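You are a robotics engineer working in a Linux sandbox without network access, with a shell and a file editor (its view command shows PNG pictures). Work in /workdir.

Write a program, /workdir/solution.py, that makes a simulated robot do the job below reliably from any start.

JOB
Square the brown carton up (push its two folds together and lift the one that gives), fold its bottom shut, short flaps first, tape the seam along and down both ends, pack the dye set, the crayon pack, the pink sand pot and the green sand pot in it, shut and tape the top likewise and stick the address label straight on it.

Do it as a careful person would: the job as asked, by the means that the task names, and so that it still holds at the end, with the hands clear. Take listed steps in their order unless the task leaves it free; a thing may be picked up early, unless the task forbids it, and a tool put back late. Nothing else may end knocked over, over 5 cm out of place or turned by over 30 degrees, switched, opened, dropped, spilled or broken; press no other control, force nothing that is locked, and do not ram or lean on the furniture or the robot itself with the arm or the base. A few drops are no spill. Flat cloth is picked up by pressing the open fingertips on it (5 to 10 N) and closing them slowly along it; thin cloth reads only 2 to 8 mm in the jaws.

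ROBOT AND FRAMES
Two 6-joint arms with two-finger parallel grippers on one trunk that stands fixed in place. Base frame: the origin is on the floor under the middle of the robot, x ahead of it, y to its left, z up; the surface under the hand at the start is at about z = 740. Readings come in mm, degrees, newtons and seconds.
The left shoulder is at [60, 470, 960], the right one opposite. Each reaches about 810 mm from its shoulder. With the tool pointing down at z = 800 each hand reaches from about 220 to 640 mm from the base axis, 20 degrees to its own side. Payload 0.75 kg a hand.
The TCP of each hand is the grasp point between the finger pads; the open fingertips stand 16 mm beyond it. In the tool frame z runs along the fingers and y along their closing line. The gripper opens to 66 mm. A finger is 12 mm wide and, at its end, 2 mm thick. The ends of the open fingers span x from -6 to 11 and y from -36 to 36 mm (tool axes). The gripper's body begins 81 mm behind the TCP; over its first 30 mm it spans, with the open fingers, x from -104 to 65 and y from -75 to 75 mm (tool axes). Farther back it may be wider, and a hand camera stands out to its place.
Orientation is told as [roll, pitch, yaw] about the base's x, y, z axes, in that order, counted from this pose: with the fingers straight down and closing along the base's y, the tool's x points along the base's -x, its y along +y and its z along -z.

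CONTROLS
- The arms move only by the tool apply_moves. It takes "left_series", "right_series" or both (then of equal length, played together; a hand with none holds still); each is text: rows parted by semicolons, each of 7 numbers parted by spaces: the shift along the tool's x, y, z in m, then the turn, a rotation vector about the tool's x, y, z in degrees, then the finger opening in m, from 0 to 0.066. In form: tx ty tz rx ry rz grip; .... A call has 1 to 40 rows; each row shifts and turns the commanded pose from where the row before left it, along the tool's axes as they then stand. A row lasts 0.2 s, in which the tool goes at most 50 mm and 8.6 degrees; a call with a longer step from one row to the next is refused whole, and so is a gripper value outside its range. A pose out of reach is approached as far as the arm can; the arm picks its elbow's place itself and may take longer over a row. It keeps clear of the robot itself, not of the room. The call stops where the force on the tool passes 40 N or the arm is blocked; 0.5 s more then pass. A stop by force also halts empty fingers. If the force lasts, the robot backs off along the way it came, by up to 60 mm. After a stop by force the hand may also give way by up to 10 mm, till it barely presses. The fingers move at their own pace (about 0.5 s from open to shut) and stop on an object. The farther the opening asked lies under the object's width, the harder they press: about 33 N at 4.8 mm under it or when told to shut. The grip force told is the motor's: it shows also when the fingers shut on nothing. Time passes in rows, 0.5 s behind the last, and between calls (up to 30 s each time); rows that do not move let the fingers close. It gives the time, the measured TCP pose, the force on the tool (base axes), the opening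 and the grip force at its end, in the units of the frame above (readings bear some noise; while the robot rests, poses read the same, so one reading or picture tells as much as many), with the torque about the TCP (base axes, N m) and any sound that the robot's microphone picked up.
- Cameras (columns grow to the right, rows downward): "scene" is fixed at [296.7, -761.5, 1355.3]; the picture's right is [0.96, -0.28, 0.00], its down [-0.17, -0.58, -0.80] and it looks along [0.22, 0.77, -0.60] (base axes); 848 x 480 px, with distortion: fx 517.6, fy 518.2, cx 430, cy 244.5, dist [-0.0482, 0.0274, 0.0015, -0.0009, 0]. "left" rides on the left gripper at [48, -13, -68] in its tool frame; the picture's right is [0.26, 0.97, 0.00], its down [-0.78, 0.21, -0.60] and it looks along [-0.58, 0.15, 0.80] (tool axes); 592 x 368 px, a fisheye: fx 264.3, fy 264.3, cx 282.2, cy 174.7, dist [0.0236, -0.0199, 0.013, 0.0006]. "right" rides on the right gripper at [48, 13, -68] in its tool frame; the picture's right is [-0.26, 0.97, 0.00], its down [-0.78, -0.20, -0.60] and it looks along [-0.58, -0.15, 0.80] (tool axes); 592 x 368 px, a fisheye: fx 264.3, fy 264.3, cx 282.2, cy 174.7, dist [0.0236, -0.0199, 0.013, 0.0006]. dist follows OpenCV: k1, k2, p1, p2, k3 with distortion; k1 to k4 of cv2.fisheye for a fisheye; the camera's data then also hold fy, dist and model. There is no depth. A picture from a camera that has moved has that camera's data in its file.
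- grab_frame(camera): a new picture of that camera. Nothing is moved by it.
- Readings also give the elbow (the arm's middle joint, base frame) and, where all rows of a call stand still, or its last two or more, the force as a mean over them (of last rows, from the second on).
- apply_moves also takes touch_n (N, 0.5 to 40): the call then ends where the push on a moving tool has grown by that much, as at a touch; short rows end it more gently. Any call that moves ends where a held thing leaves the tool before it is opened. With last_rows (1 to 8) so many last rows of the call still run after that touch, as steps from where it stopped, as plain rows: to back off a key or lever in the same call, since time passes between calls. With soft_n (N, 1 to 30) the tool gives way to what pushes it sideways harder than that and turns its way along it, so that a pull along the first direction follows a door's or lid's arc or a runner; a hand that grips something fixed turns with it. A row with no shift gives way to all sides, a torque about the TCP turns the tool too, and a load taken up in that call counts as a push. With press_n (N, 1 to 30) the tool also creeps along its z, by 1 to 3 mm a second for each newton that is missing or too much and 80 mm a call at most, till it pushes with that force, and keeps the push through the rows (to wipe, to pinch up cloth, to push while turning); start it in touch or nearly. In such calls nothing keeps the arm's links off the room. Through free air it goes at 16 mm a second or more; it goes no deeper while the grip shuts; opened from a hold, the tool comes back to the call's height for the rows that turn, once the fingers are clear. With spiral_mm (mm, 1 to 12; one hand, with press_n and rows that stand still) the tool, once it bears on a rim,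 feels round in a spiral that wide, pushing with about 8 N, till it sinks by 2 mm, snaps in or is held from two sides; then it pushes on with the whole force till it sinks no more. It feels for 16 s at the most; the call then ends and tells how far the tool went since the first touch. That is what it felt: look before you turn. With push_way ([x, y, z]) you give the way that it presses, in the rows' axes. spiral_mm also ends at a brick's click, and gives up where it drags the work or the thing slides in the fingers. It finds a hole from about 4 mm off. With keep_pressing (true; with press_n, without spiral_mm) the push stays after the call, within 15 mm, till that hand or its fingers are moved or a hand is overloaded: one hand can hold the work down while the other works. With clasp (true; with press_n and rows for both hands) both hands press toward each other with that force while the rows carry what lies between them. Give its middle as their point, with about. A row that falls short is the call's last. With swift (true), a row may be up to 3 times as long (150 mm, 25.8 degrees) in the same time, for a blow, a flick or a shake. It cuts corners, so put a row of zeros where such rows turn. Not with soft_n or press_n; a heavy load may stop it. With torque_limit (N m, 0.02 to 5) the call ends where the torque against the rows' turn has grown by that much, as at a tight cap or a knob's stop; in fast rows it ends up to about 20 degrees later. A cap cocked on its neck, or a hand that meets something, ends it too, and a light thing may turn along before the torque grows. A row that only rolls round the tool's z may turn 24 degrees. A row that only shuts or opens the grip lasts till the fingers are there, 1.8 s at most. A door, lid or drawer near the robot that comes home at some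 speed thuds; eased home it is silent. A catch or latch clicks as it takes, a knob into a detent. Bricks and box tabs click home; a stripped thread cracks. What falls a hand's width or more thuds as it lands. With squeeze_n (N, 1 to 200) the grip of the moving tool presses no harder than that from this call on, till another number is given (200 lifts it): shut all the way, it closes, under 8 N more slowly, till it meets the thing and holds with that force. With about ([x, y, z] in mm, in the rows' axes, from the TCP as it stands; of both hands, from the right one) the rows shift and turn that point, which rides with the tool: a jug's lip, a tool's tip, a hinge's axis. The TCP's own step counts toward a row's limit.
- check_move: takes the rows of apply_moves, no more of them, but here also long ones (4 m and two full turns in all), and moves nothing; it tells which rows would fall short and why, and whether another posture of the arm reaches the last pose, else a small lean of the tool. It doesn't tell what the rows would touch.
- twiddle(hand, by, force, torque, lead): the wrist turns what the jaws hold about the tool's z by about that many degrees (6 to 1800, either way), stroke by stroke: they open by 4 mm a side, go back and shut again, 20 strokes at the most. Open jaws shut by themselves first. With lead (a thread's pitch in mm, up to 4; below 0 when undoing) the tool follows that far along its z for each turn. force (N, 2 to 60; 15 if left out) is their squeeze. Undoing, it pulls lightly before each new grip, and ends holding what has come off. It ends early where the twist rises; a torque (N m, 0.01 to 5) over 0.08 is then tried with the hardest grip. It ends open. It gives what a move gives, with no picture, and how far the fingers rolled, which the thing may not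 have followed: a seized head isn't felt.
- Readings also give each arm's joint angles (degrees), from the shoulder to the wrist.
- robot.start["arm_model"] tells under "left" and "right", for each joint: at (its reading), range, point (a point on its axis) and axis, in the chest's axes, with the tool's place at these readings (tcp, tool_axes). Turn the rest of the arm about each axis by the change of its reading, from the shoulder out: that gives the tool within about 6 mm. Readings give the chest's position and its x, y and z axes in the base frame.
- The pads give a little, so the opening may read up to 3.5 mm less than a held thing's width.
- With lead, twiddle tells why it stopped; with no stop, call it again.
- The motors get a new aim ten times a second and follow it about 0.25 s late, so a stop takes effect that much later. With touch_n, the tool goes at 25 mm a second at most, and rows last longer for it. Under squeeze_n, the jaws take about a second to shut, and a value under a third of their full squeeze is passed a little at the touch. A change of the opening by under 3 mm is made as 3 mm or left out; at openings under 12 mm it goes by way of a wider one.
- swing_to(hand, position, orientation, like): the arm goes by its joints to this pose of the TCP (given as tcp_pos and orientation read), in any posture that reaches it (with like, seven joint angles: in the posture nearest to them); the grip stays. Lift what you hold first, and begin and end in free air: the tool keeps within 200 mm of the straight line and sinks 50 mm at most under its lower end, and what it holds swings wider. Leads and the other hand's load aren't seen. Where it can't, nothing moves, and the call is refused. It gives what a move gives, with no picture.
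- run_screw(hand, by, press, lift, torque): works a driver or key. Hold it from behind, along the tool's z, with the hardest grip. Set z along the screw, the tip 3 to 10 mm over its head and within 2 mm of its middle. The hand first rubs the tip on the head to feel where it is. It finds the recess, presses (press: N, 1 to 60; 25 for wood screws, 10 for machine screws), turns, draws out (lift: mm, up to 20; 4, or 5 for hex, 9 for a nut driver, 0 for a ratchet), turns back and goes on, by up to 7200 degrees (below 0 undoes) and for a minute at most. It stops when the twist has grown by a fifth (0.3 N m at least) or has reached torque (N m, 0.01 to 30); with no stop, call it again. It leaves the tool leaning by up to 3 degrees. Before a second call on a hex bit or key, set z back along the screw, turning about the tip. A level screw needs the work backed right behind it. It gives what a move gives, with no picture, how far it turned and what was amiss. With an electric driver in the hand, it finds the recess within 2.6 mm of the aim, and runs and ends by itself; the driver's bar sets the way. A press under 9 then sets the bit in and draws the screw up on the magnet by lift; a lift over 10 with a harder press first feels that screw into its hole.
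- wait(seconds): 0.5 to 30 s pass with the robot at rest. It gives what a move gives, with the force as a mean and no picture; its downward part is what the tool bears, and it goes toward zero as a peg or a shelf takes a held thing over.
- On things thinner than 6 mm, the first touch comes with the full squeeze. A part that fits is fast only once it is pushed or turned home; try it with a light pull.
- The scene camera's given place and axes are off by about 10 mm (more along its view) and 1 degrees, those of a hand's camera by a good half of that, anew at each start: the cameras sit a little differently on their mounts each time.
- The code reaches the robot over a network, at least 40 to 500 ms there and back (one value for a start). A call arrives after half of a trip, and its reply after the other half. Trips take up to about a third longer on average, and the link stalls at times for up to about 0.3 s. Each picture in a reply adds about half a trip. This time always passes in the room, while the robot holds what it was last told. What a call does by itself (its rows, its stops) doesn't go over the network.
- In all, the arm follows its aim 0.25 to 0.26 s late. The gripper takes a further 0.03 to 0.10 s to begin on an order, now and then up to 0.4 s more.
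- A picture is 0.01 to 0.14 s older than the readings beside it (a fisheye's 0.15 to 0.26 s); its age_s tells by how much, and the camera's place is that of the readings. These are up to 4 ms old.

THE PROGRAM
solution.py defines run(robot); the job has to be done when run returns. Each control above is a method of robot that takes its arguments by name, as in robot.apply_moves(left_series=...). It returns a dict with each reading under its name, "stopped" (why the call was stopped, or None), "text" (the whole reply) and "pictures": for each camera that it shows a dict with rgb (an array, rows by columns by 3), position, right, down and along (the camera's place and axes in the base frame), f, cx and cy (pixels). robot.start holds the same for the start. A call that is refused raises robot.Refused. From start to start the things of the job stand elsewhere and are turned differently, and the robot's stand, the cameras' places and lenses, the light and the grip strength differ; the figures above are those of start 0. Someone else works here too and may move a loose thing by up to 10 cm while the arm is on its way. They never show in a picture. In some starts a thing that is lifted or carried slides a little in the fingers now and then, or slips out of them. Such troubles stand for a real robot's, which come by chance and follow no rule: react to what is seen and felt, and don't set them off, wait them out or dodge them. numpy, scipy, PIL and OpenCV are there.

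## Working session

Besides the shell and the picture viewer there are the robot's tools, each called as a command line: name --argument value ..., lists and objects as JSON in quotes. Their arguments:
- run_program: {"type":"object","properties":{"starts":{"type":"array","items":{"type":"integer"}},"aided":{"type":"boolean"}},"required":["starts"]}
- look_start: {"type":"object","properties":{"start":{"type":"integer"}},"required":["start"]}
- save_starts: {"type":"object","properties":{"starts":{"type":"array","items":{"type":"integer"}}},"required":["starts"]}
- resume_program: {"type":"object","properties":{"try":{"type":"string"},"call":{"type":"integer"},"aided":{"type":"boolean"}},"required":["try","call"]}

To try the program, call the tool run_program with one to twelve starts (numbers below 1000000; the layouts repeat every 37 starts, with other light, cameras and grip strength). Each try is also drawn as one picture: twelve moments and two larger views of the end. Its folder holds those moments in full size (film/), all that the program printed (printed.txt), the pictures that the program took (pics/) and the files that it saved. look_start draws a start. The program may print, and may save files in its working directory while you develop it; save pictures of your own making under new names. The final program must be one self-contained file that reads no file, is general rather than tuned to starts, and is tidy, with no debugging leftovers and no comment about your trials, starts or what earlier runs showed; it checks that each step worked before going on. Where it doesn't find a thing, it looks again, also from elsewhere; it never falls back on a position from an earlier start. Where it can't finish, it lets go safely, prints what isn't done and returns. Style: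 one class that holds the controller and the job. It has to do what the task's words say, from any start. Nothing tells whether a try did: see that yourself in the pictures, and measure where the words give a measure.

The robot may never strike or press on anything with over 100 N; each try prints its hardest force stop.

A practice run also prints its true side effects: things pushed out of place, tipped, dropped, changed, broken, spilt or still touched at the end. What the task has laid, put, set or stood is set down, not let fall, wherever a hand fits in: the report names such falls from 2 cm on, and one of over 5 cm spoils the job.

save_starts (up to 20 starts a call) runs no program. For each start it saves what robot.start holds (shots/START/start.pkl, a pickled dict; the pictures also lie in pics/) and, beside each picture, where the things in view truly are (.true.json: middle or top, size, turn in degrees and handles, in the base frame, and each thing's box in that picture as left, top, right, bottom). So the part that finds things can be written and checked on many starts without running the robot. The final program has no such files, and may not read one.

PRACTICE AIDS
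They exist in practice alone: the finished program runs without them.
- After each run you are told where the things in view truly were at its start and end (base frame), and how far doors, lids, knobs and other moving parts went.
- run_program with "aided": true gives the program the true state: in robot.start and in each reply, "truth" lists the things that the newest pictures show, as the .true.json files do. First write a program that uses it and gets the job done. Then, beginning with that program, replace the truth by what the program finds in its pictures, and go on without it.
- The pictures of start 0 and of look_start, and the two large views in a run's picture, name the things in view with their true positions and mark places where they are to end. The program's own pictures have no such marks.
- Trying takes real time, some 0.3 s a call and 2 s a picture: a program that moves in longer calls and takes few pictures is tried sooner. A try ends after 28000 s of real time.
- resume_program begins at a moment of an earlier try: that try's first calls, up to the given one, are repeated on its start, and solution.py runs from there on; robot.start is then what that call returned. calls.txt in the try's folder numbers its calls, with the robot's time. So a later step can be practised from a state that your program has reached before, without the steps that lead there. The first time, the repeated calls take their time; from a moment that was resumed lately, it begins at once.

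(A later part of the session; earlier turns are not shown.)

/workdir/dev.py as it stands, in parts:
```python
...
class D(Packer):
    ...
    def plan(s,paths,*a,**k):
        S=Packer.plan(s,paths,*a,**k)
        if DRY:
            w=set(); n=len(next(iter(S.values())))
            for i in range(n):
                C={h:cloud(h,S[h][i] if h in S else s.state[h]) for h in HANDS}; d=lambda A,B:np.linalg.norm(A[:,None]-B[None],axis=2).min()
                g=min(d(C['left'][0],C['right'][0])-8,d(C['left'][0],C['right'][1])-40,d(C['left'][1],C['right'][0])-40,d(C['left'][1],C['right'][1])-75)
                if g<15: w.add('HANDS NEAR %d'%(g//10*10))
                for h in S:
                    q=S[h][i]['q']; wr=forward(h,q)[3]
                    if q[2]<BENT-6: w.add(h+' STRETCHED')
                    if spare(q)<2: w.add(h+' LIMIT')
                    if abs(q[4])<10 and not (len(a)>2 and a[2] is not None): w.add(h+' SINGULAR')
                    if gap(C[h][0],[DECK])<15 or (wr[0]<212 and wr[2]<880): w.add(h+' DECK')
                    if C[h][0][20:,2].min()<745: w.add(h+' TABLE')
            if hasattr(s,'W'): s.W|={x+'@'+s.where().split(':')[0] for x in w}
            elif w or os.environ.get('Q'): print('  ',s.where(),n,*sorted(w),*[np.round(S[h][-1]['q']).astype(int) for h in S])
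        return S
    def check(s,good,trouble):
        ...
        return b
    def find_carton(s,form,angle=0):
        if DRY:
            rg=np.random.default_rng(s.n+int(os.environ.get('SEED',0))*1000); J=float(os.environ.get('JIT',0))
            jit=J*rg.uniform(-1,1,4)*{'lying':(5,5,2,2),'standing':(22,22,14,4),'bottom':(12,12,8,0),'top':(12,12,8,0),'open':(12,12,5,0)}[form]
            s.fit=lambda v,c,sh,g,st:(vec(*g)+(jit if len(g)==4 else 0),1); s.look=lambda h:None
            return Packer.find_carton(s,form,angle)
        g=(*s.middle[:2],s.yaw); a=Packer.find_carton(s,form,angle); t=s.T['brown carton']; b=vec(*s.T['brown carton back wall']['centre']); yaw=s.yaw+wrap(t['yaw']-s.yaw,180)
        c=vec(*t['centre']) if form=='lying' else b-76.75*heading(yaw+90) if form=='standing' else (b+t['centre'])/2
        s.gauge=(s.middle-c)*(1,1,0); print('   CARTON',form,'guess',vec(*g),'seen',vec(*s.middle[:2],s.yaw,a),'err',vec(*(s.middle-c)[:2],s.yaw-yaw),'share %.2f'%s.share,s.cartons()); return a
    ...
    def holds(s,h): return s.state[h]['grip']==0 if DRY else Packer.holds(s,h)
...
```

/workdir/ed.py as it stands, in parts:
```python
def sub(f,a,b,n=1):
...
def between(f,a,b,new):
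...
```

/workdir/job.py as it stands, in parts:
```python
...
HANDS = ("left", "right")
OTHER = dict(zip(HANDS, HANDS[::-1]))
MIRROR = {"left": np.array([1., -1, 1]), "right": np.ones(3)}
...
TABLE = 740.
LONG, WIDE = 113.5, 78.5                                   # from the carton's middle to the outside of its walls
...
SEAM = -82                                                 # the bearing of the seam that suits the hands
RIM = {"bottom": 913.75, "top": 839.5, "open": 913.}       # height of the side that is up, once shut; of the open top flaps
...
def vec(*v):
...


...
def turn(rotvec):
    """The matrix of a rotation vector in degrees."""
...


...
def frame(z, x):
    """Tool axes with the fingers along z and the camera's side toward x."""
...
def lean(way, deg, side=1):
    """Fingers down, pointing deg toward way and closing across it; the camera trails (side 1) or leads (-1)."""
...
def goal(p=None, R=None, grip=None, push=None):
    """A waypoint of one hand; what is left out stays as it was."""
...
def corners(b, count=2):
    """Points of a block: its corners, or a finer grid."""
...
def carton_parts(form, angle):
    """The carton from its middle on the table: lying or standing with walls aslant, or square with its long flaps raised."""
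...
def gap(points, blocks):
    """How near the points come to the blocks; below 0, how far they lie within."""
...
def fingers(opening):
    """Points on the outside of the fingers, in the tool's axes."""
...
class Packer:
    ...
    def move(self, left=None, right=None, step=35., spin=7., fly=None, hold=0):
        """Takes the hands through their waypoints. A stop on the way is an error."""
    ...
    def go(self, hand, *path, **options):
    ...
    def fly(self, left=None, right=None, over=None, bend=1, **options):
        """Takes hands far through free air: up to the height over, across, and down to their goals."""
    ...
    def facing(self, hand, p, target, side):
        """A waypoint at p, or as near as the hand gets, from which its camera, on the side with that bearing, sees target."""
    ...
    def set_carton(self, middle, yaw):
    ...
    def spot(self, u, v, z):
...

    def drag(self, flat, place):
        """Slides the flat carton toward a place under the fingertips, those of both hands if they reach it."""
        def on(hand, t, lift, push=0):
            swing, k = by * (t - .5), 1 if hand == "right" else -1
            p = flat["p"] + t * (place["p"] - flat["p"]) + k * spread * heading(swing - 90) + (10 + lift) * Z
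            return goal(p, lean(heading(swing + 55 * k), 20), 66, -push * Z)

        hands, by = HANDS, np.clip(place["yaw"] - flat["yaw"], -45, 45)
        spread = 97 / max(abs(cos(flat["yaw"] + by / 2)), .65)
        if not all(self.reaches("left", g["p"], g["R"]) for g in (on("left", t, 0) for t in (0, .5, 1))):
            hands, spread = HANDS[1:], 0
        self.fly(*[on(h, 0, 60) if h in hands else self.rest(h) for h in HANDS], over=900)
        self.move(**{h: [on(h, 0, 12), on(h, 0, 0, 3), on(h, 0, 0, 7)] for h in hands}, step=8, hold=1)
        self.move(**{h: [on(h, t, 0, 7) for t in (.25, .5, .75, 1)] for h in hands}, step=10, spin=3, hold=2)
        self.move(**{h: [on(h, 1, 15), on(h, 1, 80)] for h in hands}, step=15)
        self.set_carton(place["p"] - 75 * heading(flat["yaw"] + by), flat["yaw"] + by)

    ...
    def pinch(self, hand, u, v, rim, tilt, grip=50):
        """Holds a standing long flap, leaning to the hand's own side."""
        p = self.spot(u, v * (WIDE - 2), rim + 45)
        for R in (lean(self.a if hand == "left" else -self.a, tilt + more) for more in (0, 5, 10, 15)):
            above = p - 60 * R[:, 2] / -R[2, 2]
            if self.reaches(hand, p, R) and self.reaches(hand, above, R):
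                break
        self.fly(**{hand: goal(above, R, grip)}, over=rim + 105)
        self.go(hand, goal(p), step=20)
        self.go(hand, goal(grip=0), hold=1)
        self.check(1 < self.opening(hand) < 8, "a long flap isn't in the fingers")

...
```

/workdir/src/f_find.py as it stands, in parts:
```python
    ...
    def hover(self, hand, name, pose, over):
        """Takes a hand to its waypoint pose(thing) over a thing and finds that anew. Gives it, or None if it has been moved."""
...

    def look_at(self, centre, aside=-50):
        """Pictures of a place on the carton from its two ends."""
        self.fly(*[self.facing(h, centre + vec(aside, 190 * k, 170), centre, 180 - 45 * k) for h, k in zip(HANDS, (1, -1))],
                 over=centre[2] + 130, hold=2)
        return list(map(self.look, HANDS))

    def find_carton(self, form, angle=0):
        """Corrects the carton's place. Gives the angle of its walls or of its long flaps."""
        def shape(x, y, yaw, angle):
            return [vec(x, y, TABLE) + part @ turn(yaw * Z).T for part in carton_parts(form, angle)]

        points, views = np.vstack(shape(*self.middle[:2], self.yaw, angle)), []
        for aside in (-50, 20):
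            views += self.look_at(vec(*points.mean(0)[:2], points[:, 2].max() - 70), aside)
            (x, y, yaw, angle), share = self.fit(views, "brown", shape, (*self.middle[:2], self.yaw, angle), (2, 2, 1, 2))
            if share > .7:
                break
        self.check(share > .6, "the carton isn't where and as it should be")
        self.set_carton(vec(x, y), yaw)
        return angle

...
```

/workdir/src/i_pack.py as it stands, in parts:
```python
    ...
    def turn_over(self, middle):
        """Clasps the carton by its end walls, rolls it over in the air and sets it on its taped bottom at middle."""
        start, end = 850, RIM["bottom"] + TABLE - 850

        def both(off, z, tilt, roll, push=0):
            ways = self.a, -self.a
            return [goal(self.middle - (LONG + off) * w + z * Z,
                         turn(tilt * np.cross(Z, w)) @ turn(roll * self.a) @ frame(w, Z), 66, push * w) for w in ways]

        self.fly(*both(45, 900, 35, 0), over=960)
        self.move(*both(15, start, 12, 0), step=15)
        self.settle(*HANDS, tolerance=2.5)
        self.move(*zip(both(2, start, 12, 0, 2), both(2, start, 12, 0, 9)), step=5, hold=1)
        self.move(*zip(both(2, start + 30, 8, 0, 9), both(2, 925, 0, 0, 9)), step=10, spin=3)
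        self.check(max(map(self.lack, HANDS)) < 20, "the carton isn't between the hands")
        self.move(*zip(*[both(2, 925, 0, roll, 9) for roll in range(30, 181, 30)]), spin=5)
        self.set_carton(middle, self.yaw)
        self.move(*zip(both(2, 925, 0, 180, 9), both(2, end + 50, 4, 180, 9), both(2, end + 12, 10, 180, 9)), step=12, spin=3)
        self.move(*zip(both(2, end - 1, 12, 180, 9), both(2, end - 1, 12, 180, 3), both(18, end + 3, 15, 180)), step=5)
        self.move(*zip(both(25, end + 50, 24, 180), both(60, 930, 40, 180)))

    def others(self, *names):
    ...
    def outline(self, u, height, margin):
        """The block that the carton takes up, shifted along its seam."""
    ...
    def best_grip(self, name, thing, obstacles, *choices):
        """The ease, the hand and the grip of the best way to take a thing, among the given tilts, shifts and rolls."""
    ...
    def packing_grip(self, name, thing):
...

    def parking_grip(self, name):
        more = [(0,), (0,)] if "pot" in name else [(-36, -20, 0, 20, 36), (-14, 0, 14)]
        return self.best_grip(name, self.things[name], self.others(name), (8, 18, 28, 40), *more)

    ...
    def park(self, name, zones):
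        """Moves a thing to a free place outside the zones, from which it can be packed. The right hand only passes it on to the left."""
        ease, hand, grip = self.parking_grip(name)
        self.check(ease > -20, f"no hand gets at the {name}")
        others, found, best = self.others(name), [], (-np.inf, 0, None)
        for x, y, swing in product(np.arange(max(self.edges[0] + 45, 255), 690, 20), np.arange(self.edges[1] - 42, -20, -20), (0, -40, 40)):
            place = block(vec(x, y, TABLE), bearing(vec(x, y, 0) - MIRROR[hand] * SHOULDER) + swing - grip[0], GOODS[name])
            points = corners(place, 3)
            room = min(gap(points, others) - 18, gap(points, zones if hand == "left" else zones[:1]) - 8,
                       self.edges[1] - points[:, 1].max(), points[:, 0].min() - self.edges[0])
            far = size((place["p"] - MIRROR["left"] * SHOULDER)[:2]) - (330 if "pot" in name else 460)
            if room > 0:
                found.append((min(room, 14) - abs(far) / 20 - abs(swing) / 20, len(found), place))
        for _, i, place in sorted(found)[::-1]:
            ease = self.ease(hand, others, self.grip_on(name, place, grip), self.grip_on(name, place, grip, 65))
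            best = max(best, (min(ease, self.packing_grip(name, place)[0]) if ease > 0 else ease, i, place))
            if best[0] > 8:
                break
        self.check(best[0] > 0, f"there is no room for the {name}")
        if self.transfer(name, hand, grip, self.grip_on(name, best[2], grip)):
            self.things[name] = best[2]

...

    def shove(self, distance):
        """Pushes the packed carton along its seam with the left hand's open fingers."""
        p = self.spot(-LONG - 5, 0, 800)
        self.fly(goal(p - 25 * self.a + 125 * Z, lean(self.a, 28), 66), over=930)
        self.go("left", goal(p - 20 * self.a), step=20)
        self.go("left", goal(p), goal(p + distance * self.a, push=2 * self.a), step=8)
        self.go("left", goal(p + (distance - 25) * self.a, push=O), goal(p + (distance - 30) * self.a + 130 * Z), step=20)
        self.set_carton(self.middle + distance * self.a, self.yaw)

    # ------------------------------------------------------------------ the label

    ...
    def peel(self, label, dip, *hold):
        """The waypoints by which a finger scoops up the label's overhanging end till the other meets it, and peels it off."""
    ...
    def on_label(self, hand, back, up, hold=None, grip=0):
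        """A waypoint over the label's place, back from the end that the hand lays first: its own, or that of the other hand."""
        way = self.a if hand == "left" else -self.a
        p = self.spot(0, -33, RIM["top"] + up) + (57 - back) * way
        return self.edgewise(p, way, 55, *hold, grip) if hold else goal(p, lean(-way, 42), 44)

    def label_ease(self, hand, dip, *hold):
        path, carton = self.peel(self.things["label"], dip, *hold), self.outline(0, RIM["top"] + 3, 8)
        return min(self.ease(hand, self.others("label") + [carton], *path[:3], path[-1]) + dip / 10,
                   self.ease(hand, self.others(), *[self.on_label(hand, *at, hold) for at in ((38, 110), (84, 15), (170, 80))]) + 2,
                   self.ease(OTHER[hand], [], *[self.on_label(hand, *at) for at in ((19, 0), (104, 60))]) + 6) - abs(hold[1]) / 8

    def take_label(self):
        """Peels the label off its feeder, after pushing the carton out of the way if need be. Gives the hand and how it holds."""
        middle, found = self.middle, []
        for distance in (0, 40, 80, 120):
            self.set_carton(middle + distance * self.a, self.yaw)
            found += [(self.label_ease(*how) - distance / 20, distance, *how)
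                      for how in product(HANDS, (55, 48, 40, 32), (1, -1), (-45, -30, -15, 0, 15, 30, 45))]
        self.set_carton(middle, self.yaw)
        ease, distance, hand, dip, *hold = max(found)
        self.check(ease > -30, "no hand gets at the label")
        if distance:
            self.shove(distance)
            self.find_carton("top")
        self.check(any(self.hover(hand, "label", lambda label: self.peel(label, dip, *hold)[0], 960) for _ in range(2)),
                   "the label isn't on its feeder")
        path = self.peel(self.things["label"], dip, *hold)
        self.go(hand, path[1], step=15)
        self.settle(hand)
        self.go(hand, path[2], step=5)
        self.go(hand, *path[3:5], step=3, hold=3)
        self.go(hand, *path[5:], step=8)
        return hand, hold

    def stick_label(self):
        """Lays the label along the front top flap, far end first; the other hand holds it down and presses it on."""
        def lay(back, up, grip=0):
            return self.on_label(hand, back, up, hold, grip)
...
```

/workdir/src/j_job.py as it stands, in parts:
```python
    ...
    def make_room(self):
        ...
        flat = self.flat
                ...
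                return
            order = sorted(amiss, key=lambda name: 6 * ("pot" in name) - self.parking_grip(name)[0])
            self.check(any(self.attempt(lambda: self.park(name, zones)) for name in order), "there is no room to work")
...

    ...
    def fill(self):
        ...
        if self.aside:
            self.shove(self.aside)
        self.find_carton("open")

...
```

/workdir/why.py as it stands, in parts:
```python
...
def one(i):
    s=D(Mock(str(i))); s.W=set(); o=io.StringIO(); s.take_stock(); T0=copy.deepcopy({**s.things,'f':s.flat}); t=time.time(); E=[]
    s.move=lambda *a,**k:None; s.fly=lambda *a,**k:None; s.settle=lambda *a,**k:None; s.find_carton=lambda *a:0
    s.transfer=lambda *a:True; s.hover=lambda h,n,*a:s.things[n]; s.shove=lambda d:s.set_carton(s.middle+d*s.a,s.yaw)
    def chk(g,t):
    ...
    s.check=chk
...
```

```bash
cd /workdir && export OMP_NUM_THREADS=1 && cat ed.py && cat > t.py <<'E'
from ed import *
sub('i','''turn(tilt * np.cross(Z, w)) @ turn(roll * self.a) @ frame(w, Z), 66''','''turn(tilt * np.cross(Z, w)) @ turn((roll - 15) * self.a) @ frame(w, Z), 66''')
sub('i','''        self.move(*zip(both(2, start + 30, 8, 0, 9), both(2, 925, 0, 0, 9)), step=10, spin=3)
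''','''        self.move(*both(2, start + 30, 8, 0, 9), step=10, spin=3)
        self.set_carton(self.middle, SEAM)
        self.move(*both(2, 925, 0, 0, 9), step=10, spin=3)
''')
sub('i','''        self.set_carton(middle, self.yaw)
        self.move(*zip(both(2, 925, 0, 180, 9)''','''        self.set_carton(middle, SEAM)
        self.move(*zip(both(2, 925, 0, 180, 9)''')
sub('i','''    def parking_grip(self, name):
''','''    def parking_grip(self, name, thing):
''')
sub('i','self.best_grip(name, self.things[name], self.others(name), (8','self.best_grip(name, thing, self.others(name), (8')
sub('i','''        ease, hand, grip = self.parking_grip(name)
''','''        def handy(place):
            ease, taker, _ = (self.packing_grip if hand == "left" else self.parking_grip)(name, place)
            return ease - 8 * (taker == "right" == hand)

        ease, hand, grip = self.parking_grip(name, self.things[name])
''')
sub('i','min(ease, self.packing_grip(name, place)[0]) if','min(ease, handy(place)) if')
sub('j','self.parking_grip(name)[0]','self.parking_grip(name, self.things[name])[0]')
between('i','    def shove(','''    # ------------------------------------------------------------------ the label''','''    def shove(self, hand, distance):
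        """Pushes the packed carton along its seam, away from a hand, with its open fingers."""
        way = self.away(hand)
        p = self.spot(0, 0, 800) - (LONG + 5) * way
        self.fly(**{hand: goal(p - 25 * way + 125 * Z, lean(way, 28), 66)}, over=930)
        self.go(hand, goal(p - 20 * way), step=20)
        self.go(hand, goal(p), goal(p + distance * way, push=2 * way), step=8)
        self.go(hand, goal(p + (distance - 25) * way, push=O), goal(p + (distance - 30) * way + 130 * Z), step=20)
        self.set_carton(self.middle + distance * way, self.yaw)

''')
sub('j','self.shove(self.aside)','self.shove("left", self.aside)')
sub('g','''    def drag(self''','''    def away(self, hand):
        return self.a if hand == "left" else -self.a

    def drag(self''')
sub('g','lean(self.a if hand == "left" else -self.a, tilt + more)','lean(self.away(hand), tilt + more)')
sub('j','way = self.a if hand == "left" else -self.a','way = self.away(hand)')
between('j','    def label_ease(','''        self.check(any(self.hover(hand, "label"''','''    def label_ease(self, distance, hand, dip, *hold):
        """How well a hand peels the label off, once it has pushed the carton away by a distance, and lays it."""
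        path = self.peel(self.things["label"], dip, *hold)
        carton = self.outline(distance * self.away(hand) @ self.a, RIM["top"] + 3, 8)
        return min(self.ease(hand, self.others("label") + [carton], *path[:3], path[-1]) + dip / 10,
                   self.ease(hand, self.others(), *[self.on_label(hand, *at, hold) for at in ((38, 110), (84, 15), (170, 80))]) + 2,
                   self.ease(OTHER[hand], [], *[self.on_label(hand, *at) for at in ((19, 0), (104, 60))]) + 6,
                   8 * gap(corners(carton, 9), self.others()) + 64) - abs(hold[1]) / 8 - distance / 40 - 3 * (distance > 0)

    def take_label(self):
        """Peels the label off its feeder, with the carton pushed out of the way meanwhile if need be. Gives the hand and how it holds."""
        distance, hand, dip, *hold = how = max(product((0, 50, 100, 150), HANDS, (55, 48, 40, 32), (1, -1), range(-45, 46, 15)),
                                               key=lambda how: self.label_ease(*how))
        self.check(self.label_ease(*how) > -30, "no hand gets at the label")
        waiting = self.on_label(hand, 200, 150, hold)
        if distance:
            self.shove(hand, distance)
''')
sub('j','''        self.go(hand, *path[5:], step=8)
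''','''        self.go(hand, *path[5:], step=8)
        if distance:
            self.fly(**{hand: waiting}, over=waiting["p"][2])
            self.shove(OTHER[hand], distance)
            self.find_carton("top", hands=[OTHER[hand]])
''')
between('f','    def look_at(','''            (x, y, yaw, angle), share = self.fit''','''    def look_at(self, centre, aside=-50, hands=HANDS):
        """Pictures of a place on the carton from its ends."""
        self.fly(**{h: self.facing(h, centre + vec(aside, -190, 170) * MIRROR[h], centre, 225 * MIRROR[h][1]) for h in hands},
                 over=centre[2] + 130, hold=2)
        return list(map(self.look, hands))

    def find_carton(self, form, angle=0, hands=HANDS):
        """Corrects the carton's place. Gives the angle of its walls or of its long flaps."""
        def shape(x, y, yaw, angle):
            return [vec(x, y, TABLE) + part @ turn(yaw * Z).T for part in carton_parts(form, angle)]

        points, views = np.vstack(shape(*self.middle[:2], self.yaw, angle)), []
        for aside in (-50, 20):
            views += self.look_at(vec(*points.mean(0)[:2], points[:, 2].max() - 70), aside, hands)
''')
sub('f','            if share > .7:','            if share > .7 and len(views) > 1:')
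E
python3 t.py; grep -n "def look_at" -A22 src/f_find.py; grep -n "def label_ease" -B2 -A36 src/j_job.py | tail -22; grep -n "def shove" -A16 src/i_pack.py | tail -7
sed -i 's/def find_carton(s,form,angle=0):/def find_carton(s,form,angle=0,hands=HANDS):/; s/Packer.find_carton(s,form,angle)/Packer.find_carton(s,form,angle,hands)/g' dev.py
sed -i 's/s.find_carton=lambda \*a:0/s.find_carton=lambda *a,**k:0/; s/s.shove=lambda d:s.set_carton(s.middle+d\*s.a,s.yaw)/s.shove=lambda h,d:print("LABEL shove",h,d)/' why.py
```

```text
def sub(f,a,b,n=1):
    f=f if '.' in f else 'src/'+[x for x in __import__('os').listdir('src') if x[0]==f][0]
    s=open(f).read(); assert s.count(a)>=1,(f,a); open(f,'w').write(s.replace(a,b) if n==0 else s.replace(a,b,n))
def between(f,a,b,new):
    f=f if '.' in f else 'src/'+[x for x in __import__('os').listdir('src') if x[0]==f][0]
    s=open(f).read(); i=s.index(a); j=s.index(b,i) if b else len(s); open(f,'w').write(s[:i]+new+s[j:])
114:    def look_at(self, centre, aside=-50):
115-        """Pictures of a place on the carton from its two ends."""
116-        self.fly(*[self.facing(h, centre + vec(aside, 190 * k, 170), centre, 180 - 45 * k) for h, k in zip(HANDS, (1, -1))],
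117-                 over=centre[2] + 130, hold=2)
118-        return list(map(self.look, HANDS))
119-
120-    def find_carton(self, form, angle=0):
121-        """Corrects the carton's place. Gives the angle of its walls or of its long flaps."""
122-        def shape(x, y, yaw, angle):
123-            return [vec(x, y, TABLE) + part @ turn(yaw * Z).T for part in carton_parts(form, angle)]
124-
125-        points, views = np.vstack(shape(*self.middle[:2], self.yaw, angle)), []
126-        for aside in (-50, 20):
127-            views += self.look_at(vec(*points.mean(0)[:2], points[:, 2].max() - 70), aside)
128-            (x, y, yaw, angle), share = self.fit(views, "brown", shape, (*self.middle[:2], self.yaw, angle), (2, 2, 1, 2))
129-            if share > .7:
130-                break
131-        self.check(share > .6, "the carton isn't where and as it should be")
132-        self.set_carton(vec(x, y), yaw)
133-        return angle
134-
135-    def table_edges(self, views):
136-        """The x of the table's front edge and the y of its left edge."""
149-    # ------------------------------------------------------------------ the label
150-
151-    def edgewise(self, p, way, dip, side, slew, grip):
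152-        """A waypoint with one finger over the other, on a plane that dips toward way, and slewed in that plane."""
153-        return goal(p, frame(cos(dip) * way - sin(dip) * Z, side * np.cross(Z, way)) @ turn(slew * Y), grip)
154-
155-    def peel(self, label, dip, *hold):Traceback (most recent call last):
  File "/workdir/t.py", line 41, in <module>
    sub('j','way = self.a if hand == "left" else -self.a','way = self.away(hand)')
    ~~~^^^^^^^^^^^^^^^^^^^^^^^^^^^^^^^^^^^^^^^^^^^^^^^^^^^^^^^^^^^^^^^^^^^^^^^^^^^
  File "/workdir/ed.py", line 3, in sub
    s=open(f).read(); assert s.count(a)>=1,(f,a); open(f,'w').write(s.replace(a,b) if n==0 else s.replace(a,b,n))
                             ^^^^^^^^^^^^^
AssertionError: ('src/j_job.py', 'way = self.a if hand == "left" else -self.a')
```

```bash
cd /workdir && export OMP_NUM_THREADS=1 && python3 - <<'E'
s=open('t.py').read(); i=s.index("sub('j','way = self.a if"); s="from ed import *\n"+s[i:].replace("sub('j'","sub('i'").replace("between('j'","between('i'"); open('t.py','w').write(s)
E
python3 t.py; K="FAIL TROUBLE LABEL" python3 why.py $(seq 0 36) | cut -c1-200
```

```text
0 5s parks 3 LABEL ('left', [1, 0]) [0. 0.] None
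1 5s parks 3 LABEL shove left 100 | LABEL shove right 100 | LABEL ('left', [1, 0]) [0. 0.] None
2 6s parks 5 LABEL shove left 50 | LABEL shove right 50 | LABEL ('left', [1, 0]) [0. 0.] None
3 6s parks 4 LABEL shove right 150 | LABEL shove left 150 | LABEL ('right', [1, 0]) [0. 0.] None
4 5s parks 3 LABEL shove left 150 | LABEL shove right 150 | LABEL ('left', [1, 0]) [0. 0.] None
5 5s parks 3 LABEL ('left', [-1, 15]) [0. 0.] None
6 5s parks 3 LABEL ('left', [1, 0]) [0. 0.] None
7 4s parks 2 LABEL ('left', [1, 0]) [0. 0.] None
8 6s parks 4 LABEL shove left 50 | LABEL shove right 50 | LABEL ('left', [1, 0]) [0. 0.] None
9 4s parks 2 LABEL ('left', [1, 0]) [0. 0.] None
10 6s parks 4 LABEL shove left 150 | LABEL shove right 150 | LABEL ('left', [1, -15]) [0. 0.] None
11 7s parks 5 LABEL ('left', [1, 0]) [0. 0.] None
12 6s parks 5 LABEL ('left', [1, 0]) [0. 0.] None
13 5s parks 3 LABEL ('left', [1, 0]) [0. 0.] None
14 5s parks 4 LABEL ('left', [-1, 0]) [0. 0.] None
15 5s parks 3 LABEL ('left', [1, 0]) [0. 0.] None
16 4s parks 2 LABEL shove left 50 | LABEL shove right 50 | LABEL ('left', [1, 0]) [0. 0.] None
17 6s parks 5 LABEL ('left', [-1, 30]) [0. 0.] None
18 5s parks 4 LABEL shove left 50 | LABEL shove right 50 | LABEL ('left', [1, 0]) [0. 0.] None
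19 5s parks 5 LABEL shove left 50 | LABEL shove right 50 | LABEL ('left', [1, 0]) [0. 0.] None
20 4s parks 2 LABEL shove left 150 | LABEL shove right 150 | LABEL ('left', [1, -15]) [0. 0.] None
21 5s parks 4 LABEL ('left', [1, 0]) [0. 0.] None
22 5s parks 3 LABEL ('left', [1, 0]) [0. 0.] None
23 6s parks 4 LABEL shove left 50 | LABEL shove right 50 | LABEL ('left', [1, 0]) [0. 0.] None
24 4s parks 3 LABEL shove left 100 | LABEL shove right 100 | LABEL ('left', [1, 0]) [0. 0.] None
25 6s parks 4 LABEL shove left 50 | LABEL shove right 50 | LABEL ('left', [1, 0]) [0. 0.] None
26 4s parks 3 LABEL shove right 50 | LABEL shove left 50 | LABEL ('right', [1, 0]) [0. 0.] None
27 5s parks 3 LABEL ('left', [-1, 30]) [0. 0.] None
28 6s parks 4 LABEL shove left 100 | LABEL shove right 100 | LABEL ('left', [1, 0]) [0. 0.] None
29 7s parks 4 LABEL ('left', [1, 0]) [0. 0.] None
30 6s parks 4 LABEL shove left 150 | LABEL shove right 150 | LABEL ('left', [1, 0]) [0. 0.] None
31 5s parks 3 LABEL shove left 50 | LABEL shove right 50 | LABEL ('left', [1, 0]) [0. 0.] None
32 6s parks 4 LABEL shove left 150 | LABEL shove right 150 | LABEL ('left', [1, 0]) [0. 0.] None
33 5s parks 4 LABEL shove right 100 | LABEL shove left 100 | LABEL ('right', [1, 0]) [0. 0.] None
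34 6s parks 4 LABEL ('left', [1, 0]) [0. 0.] None
35 6s parks 3 LABEL shove left 50 | LABEL shove right 50 | LABEL ('left', [1, 0]) [0. 0.] None
36 7s parks 5 LABEL shove left 50 | LABEL shove right 50 | LABEL ('left', [1, 0]) [0. 0.] None
```

```bash
cd /workdir && export OMP_NUM_THREADS=1 && JIT=1 python3 plan.py 9 3 4 11 26 33 20 2>&1 | sed 's/left/l/g; s/right/r/g; s/SINGULAR/SG/g; s/STATION/S/; s/PLACE/P/' | cut -c1-330; cat solution.py
```

```text
3 P [ 473.3 -316.   -67. ] -> [ 420. -180.  -90.] S [380. -10.   0.] 30 parks 4 20s l LIMIT@stick_label; l SG@stick_label
4 P [ 492.1 -206.1   13. ] -> [ 380. -180.  -83.] S [350. -50.   0.] 50 parks 3 19s l DECK@spin_carton; r DECK@dab; r DECK@spin_carton; r DECK@stand_up; r DECK@tape_half; r LIMIT@put_gun; r SG@drag
11 P [ 374.8 -255.9  -57. ] -> [ 380. -200.  -90.] S [350. -50.   0.] 50 parks 5 19s l DECK@spin_carton; r DECK@spin_carton; r DECK@stand_up; r LIMIT@put_gun; r SG@drag
26 P [ 494.  -334.8  -63. ] -> [ 440. -180.  -90.] S [410. -10.   0.] 50 parks 3 16s 
33 P [ 542.  -293.4  -55. ] -> [ 420. -180.  -83.] S [370. -10.   0.] 20 parks 4 19s r SG@stand_up
20 P [ 476.3 -177.5  -95.6] -> [ 440. -140.  -90.] S [380. -10.   0.] 30 parks 2 18s l LIMIT@drag
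import sys; sys.path.insert(0,'/workdir')
from dev import *
def job(robot): D(robot).go_on()
def run(robot): guard(job,robot)
```

run_program --starts '[3,4,6,7,9,11,12,17,20,26,33,34]' --aided true

```text
start 3: the program ran to its end; ended at 1147 s after 589 calls; force stops 6, the hardest at 62 N; side effects: party carton back top is still touched; party carton front top is still touched; party gun is still touched; picture: runs/083_start3/film.png
truly, at the start (base frame, mm): brown carton middle [444.0, -247.0, 742.0], turned -67.0 degrees; dye set middle [317.0, -10.0, 756.0], turned -91.0 degrees; brown carton inside top [406.0, -263.0, 818.0], turned -67.0 degrees; crayon pack middle [439.0, -27.0, 751.0], turned 150.0 degrees; sand pot middle [367.0, 145.0, 759.0], turned -46.0 degrees; sand pot middle [286.0, 94.0, 759.0], turned -68.0 degrees; address label middle [600.0, 49.0, 815.0], turned -67.0 degrees; brown carton back bottom flap middle [422.0, -418.0, 751.0], turned to 0.0 degrees (shut 90.0, open 0.0); brown carton front bottom flap middle [365.0, -280.0, 742.0], turned to 0.0 degrees (shut 90.0, open 0.0); brown carton back wall middle [502.0, -385.0, 751.0], turned to 178.0 degrees (shut 90.0, open 0.0); brown carton left bottom flap middle [355.0, -246.0, 748.0], turned to 0.0 degrees (shut 90.0, open 0.0); brown carton right bottom flap middle [439.0, -449.0, 744.0], turned to -0.0 degrees (shut 90.0, open 0.0); brown carton left wall middle [431.0, -214.0, 748.0], turned to 2.0 degrees (shut 90.0, open 0.0); brown carton right wall middle [515.0, -418.0, 744.0], turned to 2.0 degrees (shut 90.0, open 0.0); brown carton back top flap middle [582.0, -352.0, 751.0], turned to 0.0 degrees (shut 90.0, open 0.0); brown carton front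 top flap middle [524.0, -214.0, 742.0], turned to 0.0 degrees (shut 90.0, open 0.0)
truly, at the end (base frame, mm): brown carton middle [306.0, -8.0, 790.0], turned 95.0 degrees; crayon pack middle [405.0, -41.0, 758.0], turned -176.0 degrees; sand pot middle [425.0, 13.0, 796.0], turned -11.0 degrees; address label middle [600.0, 49.0, 815.0], turned -67.0 degrees; brown carton right top flap middle [377.0, 76.0, 833.0], turned to 91.9 degrees (shut 90.0, open 0.0); brown carton right wall middle [372.0, 114.0, 790.0], turned to 87.4 degrees (shut 90.0, open 0.0); red tape gun middle [397.0, -357.0, 789.0], turned 67.0 degrees; brown carton back top flap middle [420.0, 9.0, 839.0], turned to 89.2 degrees (shut 90.0, open 0.0); brown carton front top flap middle [344.0, -4.0, 839.0], turned to 88.8 degrees (shut 90.0, open 0.0); brown carton back wall middle [458.0, 13.0, 790.0], turned to 92.6 degrees (shut 90.0, open 0.0); brown carton left top flap middle [387.0, -71.0, 834.0], turned to 89.7 degrees (shut 90.0, open 0.0); brown carton left wall middle [392.0, -109.0, 790.0], turned to 87.4 degrees (shut 90.0, open 0.0); label feeder middle [624.0, 59.0, 777.0], turned -67.0 degrees; leaflet middle [804.0, -365.0, 873.0], turned -85.0 degrees
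truly, parts that move: brown carton back bottom flap turns from 90 (shut) to 0 (open) degrees: 0 at the start, -12.3 to 90.5 on the way, 90 at the end; brown carton front bottom flap turns from 90 (shut) to 0 (open) degrees: 0 at the start, -1.5 to 90.4 on the way, 90 at the end; brown carton back wall turns from 90 (shut) to 0 (open) degrees: 178 at the start, 75.4 to 178 on the way, 92.6 at the end; brown carton left bottom flap turns from 90 (shut) to 0 (open) degrees: 0 at the start, 0 to 152.6 on the way, 89.7 at the end; brown carton right bottom flap turns from 90 (shut) to 0 (open) degrees: -0 at the start, -0 to 155.2 on the way, 89.7 at the end; brown carton left wall turns from 90 (shut) to 0 (open) degrees: 2 at the start, 2 to 104.6 on the way, 87.4 at the end; brown carton right wall turns from 90 (shut) to 0 (open) degrees: 2 at the start, 2 to 104.6 on the way, 87.4 at the end; brown carton back top flap turns from 90 (shut) to 0 (open) degrees: 0 at the start, -1.3 to 90.4 on the way, 89.2 at the end

start 4: the program ran to its end; ended at 1316 s after 619 calls; force stops 0; side effects: none; picture: runs/083_start4/film.png
truly, at the start (base frame, mm): brown carton middle [419.0, -223.0, 742.0], turned 13.0 degrees; dye set middle [533.0, 214.0, 756.0], turned -175.0 degrees; brown carton inside top [428.0, -264.0, 818.0], turned 13.0 degrees; crayon pack middle [338.0, 11.0, 751.0], turned -124.0 degrees; sand pot middle [448.0, 107.0, 759.0], turned 71.0 degrees; sand pot middle [368.0, 147.0, 759.0], turned 85.0 degrees; address label middle [544.0, 37.0, 815.0], turned -79.0 degrees; brown carton left wall middle [385.0, -231.0, 748.0], turned to 2.0 degrees (shut 90.0, open 0.0); brown carton left top flap middle [367.0, -150.0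, 748.0], turned to 0.0 degrees (shut 90.0, open 0.0); brown carton front top flap middle [400.0, -139.0, 742.0], turned to 0.0 degrees (shut 90.0, open 0.0); brown carton left bottom flap middle [403.0, -311.0, 748.0], turned to 0.0 degrees (shut 90.0, open 0.0); brown carton front bottom flap middle [438.0, -307.0, 742.0], turned to 0.0 degrees (shut 90.0, open 0.0); label feeder middle [569.0, 42.0, 777.0], turned -79.0 degrees; brown carton back wall middle [565.0, -190.0, 751.0], turned to 178.0 degrees (shut 90.0, open 0.0); brown carton back top flap middle [546.0, -106.0, 751.0], turned to 0.0 degrees (shut 90.0, open 0.0); brown carton back bottom flap middle [584.0, -274.0, 751.0], turned to 0.0 degrees (shut 90.0, open 0.0)
truly, at the end (base frame, mm): brown carton middle [432.0, -32.0, 790.0], turned -80.0 degrees; address label middle [326.0, -62.0, 841.0], turned -171.0 degrees; brown carton right top flap middle [368.0, -121.0, 832.0], turned to 93.9 degrees (shut 90.0, open 0.0); brown carton right wall middle [376.0, -158.0, 790.0], turned to 87.4 degrees (shut 90.0, open 0.0); brown carton back top flap middle [320.0, -58.0, 838.0], turned to 90.3 degrees (shut 90.0, open 0.0); brown carton front top flap middle [395.0, -38.0, 838.0], turned to 90.3 degrees (shut 90.0, open 0.0); brown carton left wall middle [338.0, 62.0, 790.0], turned to 87.4 degrees (shut 90.0, open 0.0); brown carton left top flap middle [346.0, 25.0, 834.0], turned to 90.3 degrees (shut 90.0, open 0.0); red tape gun middle [446.0, -594.0, 769.0], turned 9.0 degrees; brown carton back wall middle [282.0, -64.0, 790.0], turned to 92.6 degrees (shut 90.0, open 0.0); label feeder middle [569.0, 42.0, 777.0], turned -79.0 degrees
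truly, parts that move: brown carton left wall turns from 90 (shut) to 0 (open) degrees: 2 at the start, 2 to 102.8 on the way, 87.4 at the end; brown carton left top flap turns from 90 (shut) to 0 (open) degrees: 0 at the start, -1.6 to 147.5 on the way, 90.3 at the end; brown carton front top flap turns from 90 (shut) to 0 (open) degrees: 0 at the start, -0.5 to 90.4 on the way, 90.3 at the end; brown carton left bottom flap turns from 90 (shut) to 0 (open) degrees: 0 at the start, 0 to 153.8 on the way, 89.7 at the end; brown carton front bottom flap turns from 90 (shut) to 0 (open) degrees: 0 at the start, -0.9 to 90.4 on the way, 90 at the end; brown carton back wall turns from 90 (shut) to 0 (open) degrees: 178 at the start, 77.2 to 178 on the way, 92.6 at the end; brown carton back top flap turns from 90 (shut) to 0 (open) degrees: 0 at the start, -0.8 to 90.4 on the way, 90.3 at the end; brown carton back bottom flap turns from 90 (shut) to 0 (open) degrees: 0 at the start, -12.7 to 90.4 on the way, 90 at the end

start 6: the program ran to its end; ended at 1354 s after 574 calls; force stops 1, the hardest at 40 N; side effects: party carton back top is still touched; party carton front top is still touched; picture: runs/083_start6/film.png
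truly, at the start (base frame, mm): brown carton middle [478.0, -139.0, 742.0], turned -80.0 degrees; dye set middle [471.0, 307.0, 756.0], turned 132.0 degrees; brown carton inside top [437.0, -146.0, 818.0], turned -80.0 degrees; crayon pack middle [353.0, 101.0, 751.0], turned 8.0 degrees; sand pot middle [354.0, 189.0, 759.0], turned -13.0 degrees; sand pot middle [494.0, 72.0, 759.0], turned -82.0 degrees; address label middle [642.0, 158.0, 815.0], turned -104.0 degrees; brown carton left bottom flap middle [391.0, -118.0, 748.0], turned to 0.0 degrees (shut 90.0, open 0.0); brown carton front bottom flap middle [393.0, -154.0, 742.0], turned to 0.0 degrees (shut 90.0, open 0.0); brown carton left wall middle [472.0, -104.0, 748.0], turned to 2.0 degrees (shut 90.0, open 0.0); brown carton back bottom flap middle [419.0, -301.0, 751.0], turned to 0.0 degrees (shut 90.0, open 0.0); brown carton left top flap middle [553.0, -90.0, 748.0], turned to 0.0 degrees (shut 90.0, open 0.0); brown carton front top flap middle [563.0, -124.0, 742.0], turned to 0.0 degrees (shut 90.0, open 0.0); brown carton back wall middle [504.0, -286.0, 751.0], turned to 178.0 degrees (shut 90.0, open 0.0); brown carton right bottom flap middle [429.0, -335.0, 744.0], turned to -0.0 degrees (shut 90.0, open 0.0); brown carton right wall middle [511.0, -321.0, 744.0], turned to 2.0 degrees (shut 90.0, open 0.0)
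truly, at the end (base frame, mm): brown carton middle [311.0, -13.0, 790.0], turned 99.0 degrees; crayon pack middle [411.0, -40.0, 758.0], turned 8.0 degrees; sand pot middle [424.0, 15.0, 796.0], turned 29.0 degrees; sand pot middle [371.0, 5.0, 796.0], turned -126.0 degrees; address label middle [642.0, 158.0, 815.0], turned -104.0 degrees; brown carton right top flap middle [376.0, 76.0, 832.0], turned to 93.8 degrees (shut 90.0, open 0.0); brown carton right wall middle [368.0, 113.0, 790.0], turned to 87.4 degrees (shut 90.0, open 0.0); brown carton back top flap middle [424.0, 12.0, 838.0], turned to 90.4 degrees (shut 90.0, open 0.0); brown carton front top flap middle [349.0, -7.0, 838.0], turned to 90.3 degrees (shut 90.0, open 0.0); brown carton back wall middle [462.0, 18.0, 790.0], turned to 92.6 degrees (shut 90.0, open 0.0); brown carton left top flap middle [397.0, -70.0, 834.0], turned to 90.8 degrees (shut 90.0, open 0.0); brown carton left bottom flap middle [397.0, -70.0, 745.0], turned to 89.7 degrees (shut 90.0, open 0.0); brown carton left wall middle [405.0, -108.0, 790.0], turned to 87.4 degrees (shut 90.0, open 0.0); label feeder middle [667.0, 152.0, 777.0], turned -104.0 degrees
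truly, parts that move: brown carton left bottom flap turns from 90 (shut) to 0 (open) degrees: 0 at the start, 0 to 151.6 on the way, 89.7 at the end; brown carton front bottom flap turns from 90 (shut) to 0 (open) degrees: 0 at the start, -1.5 to 90.4 on the way, 90 at the end; brown carton left wall turns from 90 (shut) to 0 (open) degrees: 2 at the start, 2 to 103.8 on the way, 87.4 at the end; brown carton back bottom flap turns from 90 (shut) to 0 (open) degrees: 0 at the start, -12.6 to 90.4 on the way, 90 at the end; brown carton left top flap turns from 90 (shut) to 0 (open) degrees: 0 at the start, -1.3 to 147.5 on the way, 90.8 at the end; brown carton front top flap turns from 90 (shut) to 0 (open) degrees: 0 at the start, -0.1 to 90.3 on the way, 90.3 at the end; brown carton back wall turns from 90 (shut) to 0 (open) degrees: 178 at the start, 76.2 to 178 on the way, 92.6 at the end; brown carton right bottom flap turns from 90 (shut) to 0 (open) degrees: -0 at the start, -0 to 155.2 on the way, 89.7 at the end

start 7: the program ran to its end; ended at 752 s after 301 calls; force stops 0; side effects: none; picture: runs/083_start7/film.png
truly, at the start (base frame, mm): brown carton middle [365.0, 30.0, 742.0], turned -54.0 degrees; dye set middle [311.0, 353.0, 756.0], turned -177.0 degrees; brown carton inside top [331.0, 5.0, 818.0], turned -54.0 degrees; crayon pack middle [444.0, 246.0, 751.0], turned -174.0 degrees; sand pot middle [318.0, 256.0, 759.0], turned 157.0 degrees; sand pot middle [479.0, 351.0, 759.0], turned -52.0 degrees; address label middle [563.0, 171.0, 815.0], turned -92.0 degrees; brown carton left bottom flap middle [277.0, 10.0, 748.0], turned to 0.0 degrees (shut 90.0, open 0.0); brown carton front bottom flap middle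 [295.0, -20.0, 742.0], turned to 0.0 degrees (shut 90.0, open 0.0); brown carton left wall middle [345.0, 58.0, 748.0], turned to 2.0 degrees (shut 90.0, open 0.0); brown carton back bottom flap middle [382.0, -142.0, 751.0], turned to 0.0 degrees (shut 90.0, open 0.0); label feeder middle [589.0, 170.0, 777.0], turned -92.0 degrees; brown carton back wall middle [452.0, -92.0, 751.0], turned to 178.0 degrees (shut 90.0, open 0.0); brown carton left top flap middle [412.0, 106.0, 748.0], turned to 0.0 degrees (shut 90.0, open 0.0); brown carton right bottom flap middle [406.0, -169.0, 744.0], turned to -0.0 degrees (shut 90.0, open 0.0); brown carton front top flap middle [435.0, 80.0, 742.0], turned to 0.0 degrees (shut 90.0, open 0.0)
truly, at the end (base frame, mm): brown carton middle [301.0, 8.0, 790.0], turned 98.0 degrees; dye set middle [311.0, 353.0, 756.0], turned -177.0 degrees; sand pot middle [379.0, 508.0, 759.0], turned -106.0 degrees; sand pot middle [479.0, 351.0, 759.0], turned -52.0 degrees; address label middle [563.0, 171.0, 815.0], turned -92.0 degrees; brown carton right top flap middle [360.0, 133.0, 872.0], turned to 1.0 degrees (shut 90.0, open 0.0); brown carton right wall middle [360.0, 133.0, 790.0], turned to 87.4 degrees (shut 90.0, open 0.0); brown carton left top flap middle [393.0, -89.0, 872.0], turned to -1.2 degrees (shut 90.0, open 0.0); brown carton right bottom flap middle [367.0, 96.0, 747.0], turned to 92.0 degrees (shut 90.0, open 0.0); red tape gun middle [442.0, -447.0, 769.0], turned 9.0 degrees; brown carton left wall middle [393.0, -88.0, 790.0], turned to 87.4 degrees (shut 90.0, open 0.0); brown carton front top flap middle [302.0, 8.0, 876.0], turned to 1.1 degrees (shut 90.0, open 0.0); label feeder middle [589.0, 170.0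, 777.0], turned -92.0 degrees; brown carton back top flap middle [452.0, 37.0, 876.0], turned to -1.1 degrees (shut 90.0, open 0.0); brown carton back wall middle [452.0, 37.0, 790.0], turned to 92.6 degrees (shut 90.0, open 0.0); brown carton back bottom flap middle [414.0, 32.0, 742.0], turned to 90.3 degrees (shut 90.0, open 0.0)
truly, parts that move: brown carton left bottom flap turns from 90 (shut) to 0 (open) degrees: 0 at the start, 0 to 153.8 on the way, 90 at the end; brown carton front bottom flap turns from 90 (shut) to 0 (open) degrees: 0 at the start, -1.3 to 90.4 on the way, 90.3 at the end; brown carton left wall turns from 90 (shut) to 0 (open) degrees: 2 at the start, 2 to 104.2 on the way, 87.4 at the end; brown carton back bottom flap turns from 90 (shut) to 0 (open) degrees: 0 at the start, -7.7 to 90.5 on the way, 90.3 at the end; brown carton back wall turns from 90 (shut) to 0 (open) degrees: 178 at the start, 75.8 to 178 on the way, 92.6 at the end; brown carton left top flap turns from 90 (shut) to 0 (open) degrees: 0 at the start, -1.7 to 6.8 on the way, -1.2 at the end; brown carton right bottom flap turns from 90 (shut) to 0 (open) degrees: -0 at the start, -0.1 to 155.3 on the way, 92 at the end; brown carton front top flap turns from 90 (shut) to 0 (open) degrees: 0 at the start, 0 to 2.4 on the way, 1.1 at the end

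start 9: the program ran to its end; ended at 1137 s after 531 calls; force stops 6, the hardest at 62 N; side effects: party carton back top is still touched; party carton front top is still touched; party gun is still touched; picture: runs/083_start9/film.png
truly, at the start (base frame, mm): brown carton middle [437.0, -64.0, 742.0], turned -93.0 degrees; dye set middle [321.0, 134.0, 756.0], turned 102.0 degrees; brown carton inside top [395.0, -62.0, 818.0], turned -93.0 degrees; crayon pack middle [460.0, 193.0, 751.0], turned 107.0 degrees; sand pot middle [335.0, 304.0, 759.0], turned -78.0 degrees; sand pot middle [422.0, 339.0, 759.0], turned -13.0 degrees; address label middle [611.0, 151.0, 815.0], turned -103.0 degrees; brown carton left bottom flap middle [356.0, -25.0, 748.0], turned to 0.0 degrees (shut 90.0, open 0.0); brown carton front bottom flap middle [351.0, -60.0, 742.0], turned to 0.0 degrees (shut 90.0, open 0.0); brown carton left wall middle [439.0, -29.0, 748.0], turned to 2.0 degrees (shut 90.0, open 0.0); brown carton back bottom flap middle [343.0, -209.0, 751.0], turned to 0.0 degrees (shut 90.0, open 0.0); brown carton left top flap middle [521.0, -33.0, 748.0], turned to 0.0 degrees (shut 90.0, open 0.0); brown carton back wall middle [429.0, -214.0, 751.0], turned to 178.0 degrees (shut 90.0, open 0.0); brown carton front top flap middle [523.0, -69.0, 742.0], turned to 0.0 degrees (shut 90.0, open 0.0); brown carton right bottom flap middle [345.0, -245.0, 744.0], turned to -0.0 degrees (shut 90.0, open 0.0); brown carton right wall middle [427.0, -249.0, 744.0], turned to 2.0 degrees (shut 90.0, open 0.0)
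truly, at the end (base frame, mm): brown carton middle [297.0, -17.0, 790.0], turned 97.0 degrees; sand pot middle [412.0, 4.0, 796.0], turned 58.0 degrees; address label middle [611.0, 151.0, 815.0], turned -103.0 degrees; brown carton right top flap middle [366.0, 69.0, 831.0], turned to 94.1 degrees (shut 90.0, open 0.0); brown carton right wall middle [359.0, 106.0, 790.0], turned to 87.4 degrees (shut 90.0, open 0.0); red tape gun middle [437.0, -364.0, 789.0], turned 87.0 degrees; brown carton back top flap middle [411.0, 3.0, 838.0], turned to 89.6 degrees (shut 90.0, open 0.0); brown carton front top flap middle [335.0, -13.0, 838.0], turned to 89.5 degrees (shut 90.0, open 0.0); brown carton back wall middle [449.0, 8.0, 790.0], turned to 92.6 degrees (shut 90.0, open 0.0); brown carton front bottom flap middle [335.0, -13.0, 742.0], turned to 90.0 degrees (shut 90.0, open 0.0); brown carton left top flap middle [380.0, -78.0, 834.0], turned to 89.7 degrees (shut 90.0, open 0.0); brown carton left wall middle [386.0, -116.0, 790.0], turned to 87.4 degrees (shut 90.0, open 0.0); label feeder middle [637.0, 145.0, 777.0], turned -103.0 degrees; leaflet middle [829.0, -197.0, 873.0], turned -100.0 degrees
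truly, parts that move: brown carton left bottom flap turns from 90 (shut) to 0 (open) degrees: 0 at the start, 0 to 153 on the way, 89.7 at the end; brown carton front bottom flap turns from 90 (shut) to 0 (open) degrees: 0 at the start, -1.5 to 90.4 on the way, 90 at the end; brown carton left wall turns from 90 (shut) to 0 (open) degrees: 2 at the start, 2 to 103.8 on the way, 87.4 at the end; brown carton back bottom flap turns from 90 (shut) to 0 (open) degrees: 0 at the start, -8.1 to 90.5 on the way, 90 at the end; brown carton left top flap turns from 90 (shut) to 0 (open) degrees: 0 at the start, -1.3 to 147.4 on the way, 89.7 at the end; brown carton back wall turns from 90 (shut) to 0 (open) degrees: 178 at the start, 76.2 to 178 on the way, 92.6 at the end; brown carton front top flap turns from 90 (shut) to 0 (open) degrees: 0 at the start, -0.7 to 90.3 on the way, 89.5 at the end; brown carton right bottom flap turns from 90 (shut) to 0 (open) degrees: -0 at the start, -0 to 155.5 on the way, 89.7 at the end

start 11: the program ran to its end; ended at 1246 s after 538 calls; force stops 0; side effects: none; picture: runs/083_start11/film.png
truly, at the start (base frame, mm): brown carton middle [334.0, -193.0, 742.0], turned -57.0 degrees; dye set middle [315.0, 146.0, 756.0], turned 168.0 degrees; brown carton inside top [299.0, -216.0, 818.0], turned -57.0 degrees; crayon pack middle [511.0, 9.0, 751.0], turned -126.0 degrees; sand pot middle [311.0, 269.0, 759.0], turned 51.0 degrees; sand pot middle [278.0, 30.0, 759.0], turned 115.0 degrees; address label middle [442.0, 181.0, 815.0], turned -83.0 degrees; brown carton back wall middle [416.0, -318.0, 751.0], turned to 178.0 degrees (shut 90.0, open 0.0); brown carton back top flap middle [488.0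, -271.0, 751.0], turned to 0.0 degrees (shut 90.0, open 0.0); brown carton back bottom flap middle [344.0, -365.0, 751.0], turned to 0.0 degrees (shut 90.0, open 0.0); label feeder middle [467.0, 184.0, 777.0], turned -83.0 degrees; brown carton left wall middle [314.0, -163.0, 748.0], turned to 2.0 degrees (shut 90.0, open 0.0); brown carton front top flap middle [406.0, -145.0, 742.0], turned to 0.0 degrees (shut 90.0, open 0.0); brown carton front bottom flap middle [262.0, -240.0, 742.0], turned to 0.0 degrees (shut 90.0, open 0.0); brown carton left top flap middle [383.0, -118.0, 748.0], turned to 0.0 degrees (shut 90.0, open 0.0); brown carton left bottom flap middle [246.0, -208.0, 748.0], turned to 0.0 degrees (shut 90.0, open 0.0)
truly, at the end (base frame, mm): brown carton middle [419.0, -22.0, 790.0], turned -76.0 degrees; address label middle [313.0, -55.0, 840.0], turned -167.0 degrees; brown carton right top flap middle [362.0, -116.0, 832.0], turned to 93.6 degrees (shut 90.0, open 0.0); brown carton right wall middle [373.0, -152.0, 790.0], turned to 87.4 degrees (shut 90.0, open 0.0); label feeder middle [467.0, 184.0, 777.0], turned -83.0 degrees; brown carton back top flap middle [309.0, -56.0, 838.0], turned to 90.4 degrees (shut 90.0, open 0.0); brown carton front top flap middle [382.0, -31.0, 838.0], turned to 90.3 degrees (shut 90.0, open 0.0); brown carton left wall middle [318.0, 65.0, 790.0], turned to 87.4 degrees (shut 90.0, open 0.0); brown carton left top flap middle [329.0, 28.0, 834.0], turned to 90.7 degrees (shut 90.0, open 0.0); red tape gun middle [389.0, -599.0, 769.0], turned 10.0 degrees; brown carton back wall middle [272.0, -66.0, 790.0], turned to 92.6 degrees (shut 90.0, open 0.0)
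truly, parts that move: brown carton back wall turns from 90 (shut) to 0 (open) degrees: 178 at the start, 77 to 178 on the way, 92.6 at the end; brown carton back top flap turns from 90 (shut) to 0 (open) degrees: 0 at the start, -2.2 to 90.4 on the way, 90.4 at the end; brown carton back bottom flap turns from 90 (shut) to 0 (open) degrees: 0 at the start, -15.1 to 90.4 on the way, 90 at the end; brown carton left wall turns from 90 (shut) to 0 (open) degrees: 2 at the start, 2 to 103 on the way, 87.4 at the end; brown carton front top flap turns from 90 (shut) to 0 (open) degrees: 0 at the start, -0.3 to 90.4 on the way, 90.3 at the end; brown carton front bottom flap turns from 90 (shut) to 0 (open) degrees: 0 at the start, -1.5 to 90.4 on the way, 90 at the end; brown carton left top flap turns from 90 (shut) to 0 (open) degrees: 0 at the start, -2 to 147.5 on the way, 90.7 at the end; brown carton left bottom flap turns from 90 (shut) to 0 (open) degrees: 0 at the start, 0 to 153 on the way, 89.7 at the end

start 12: the program ran to its end; ended at 426 s after 268 calls; force stops 0; side effects: none; picture: runs/083_start12/film.png
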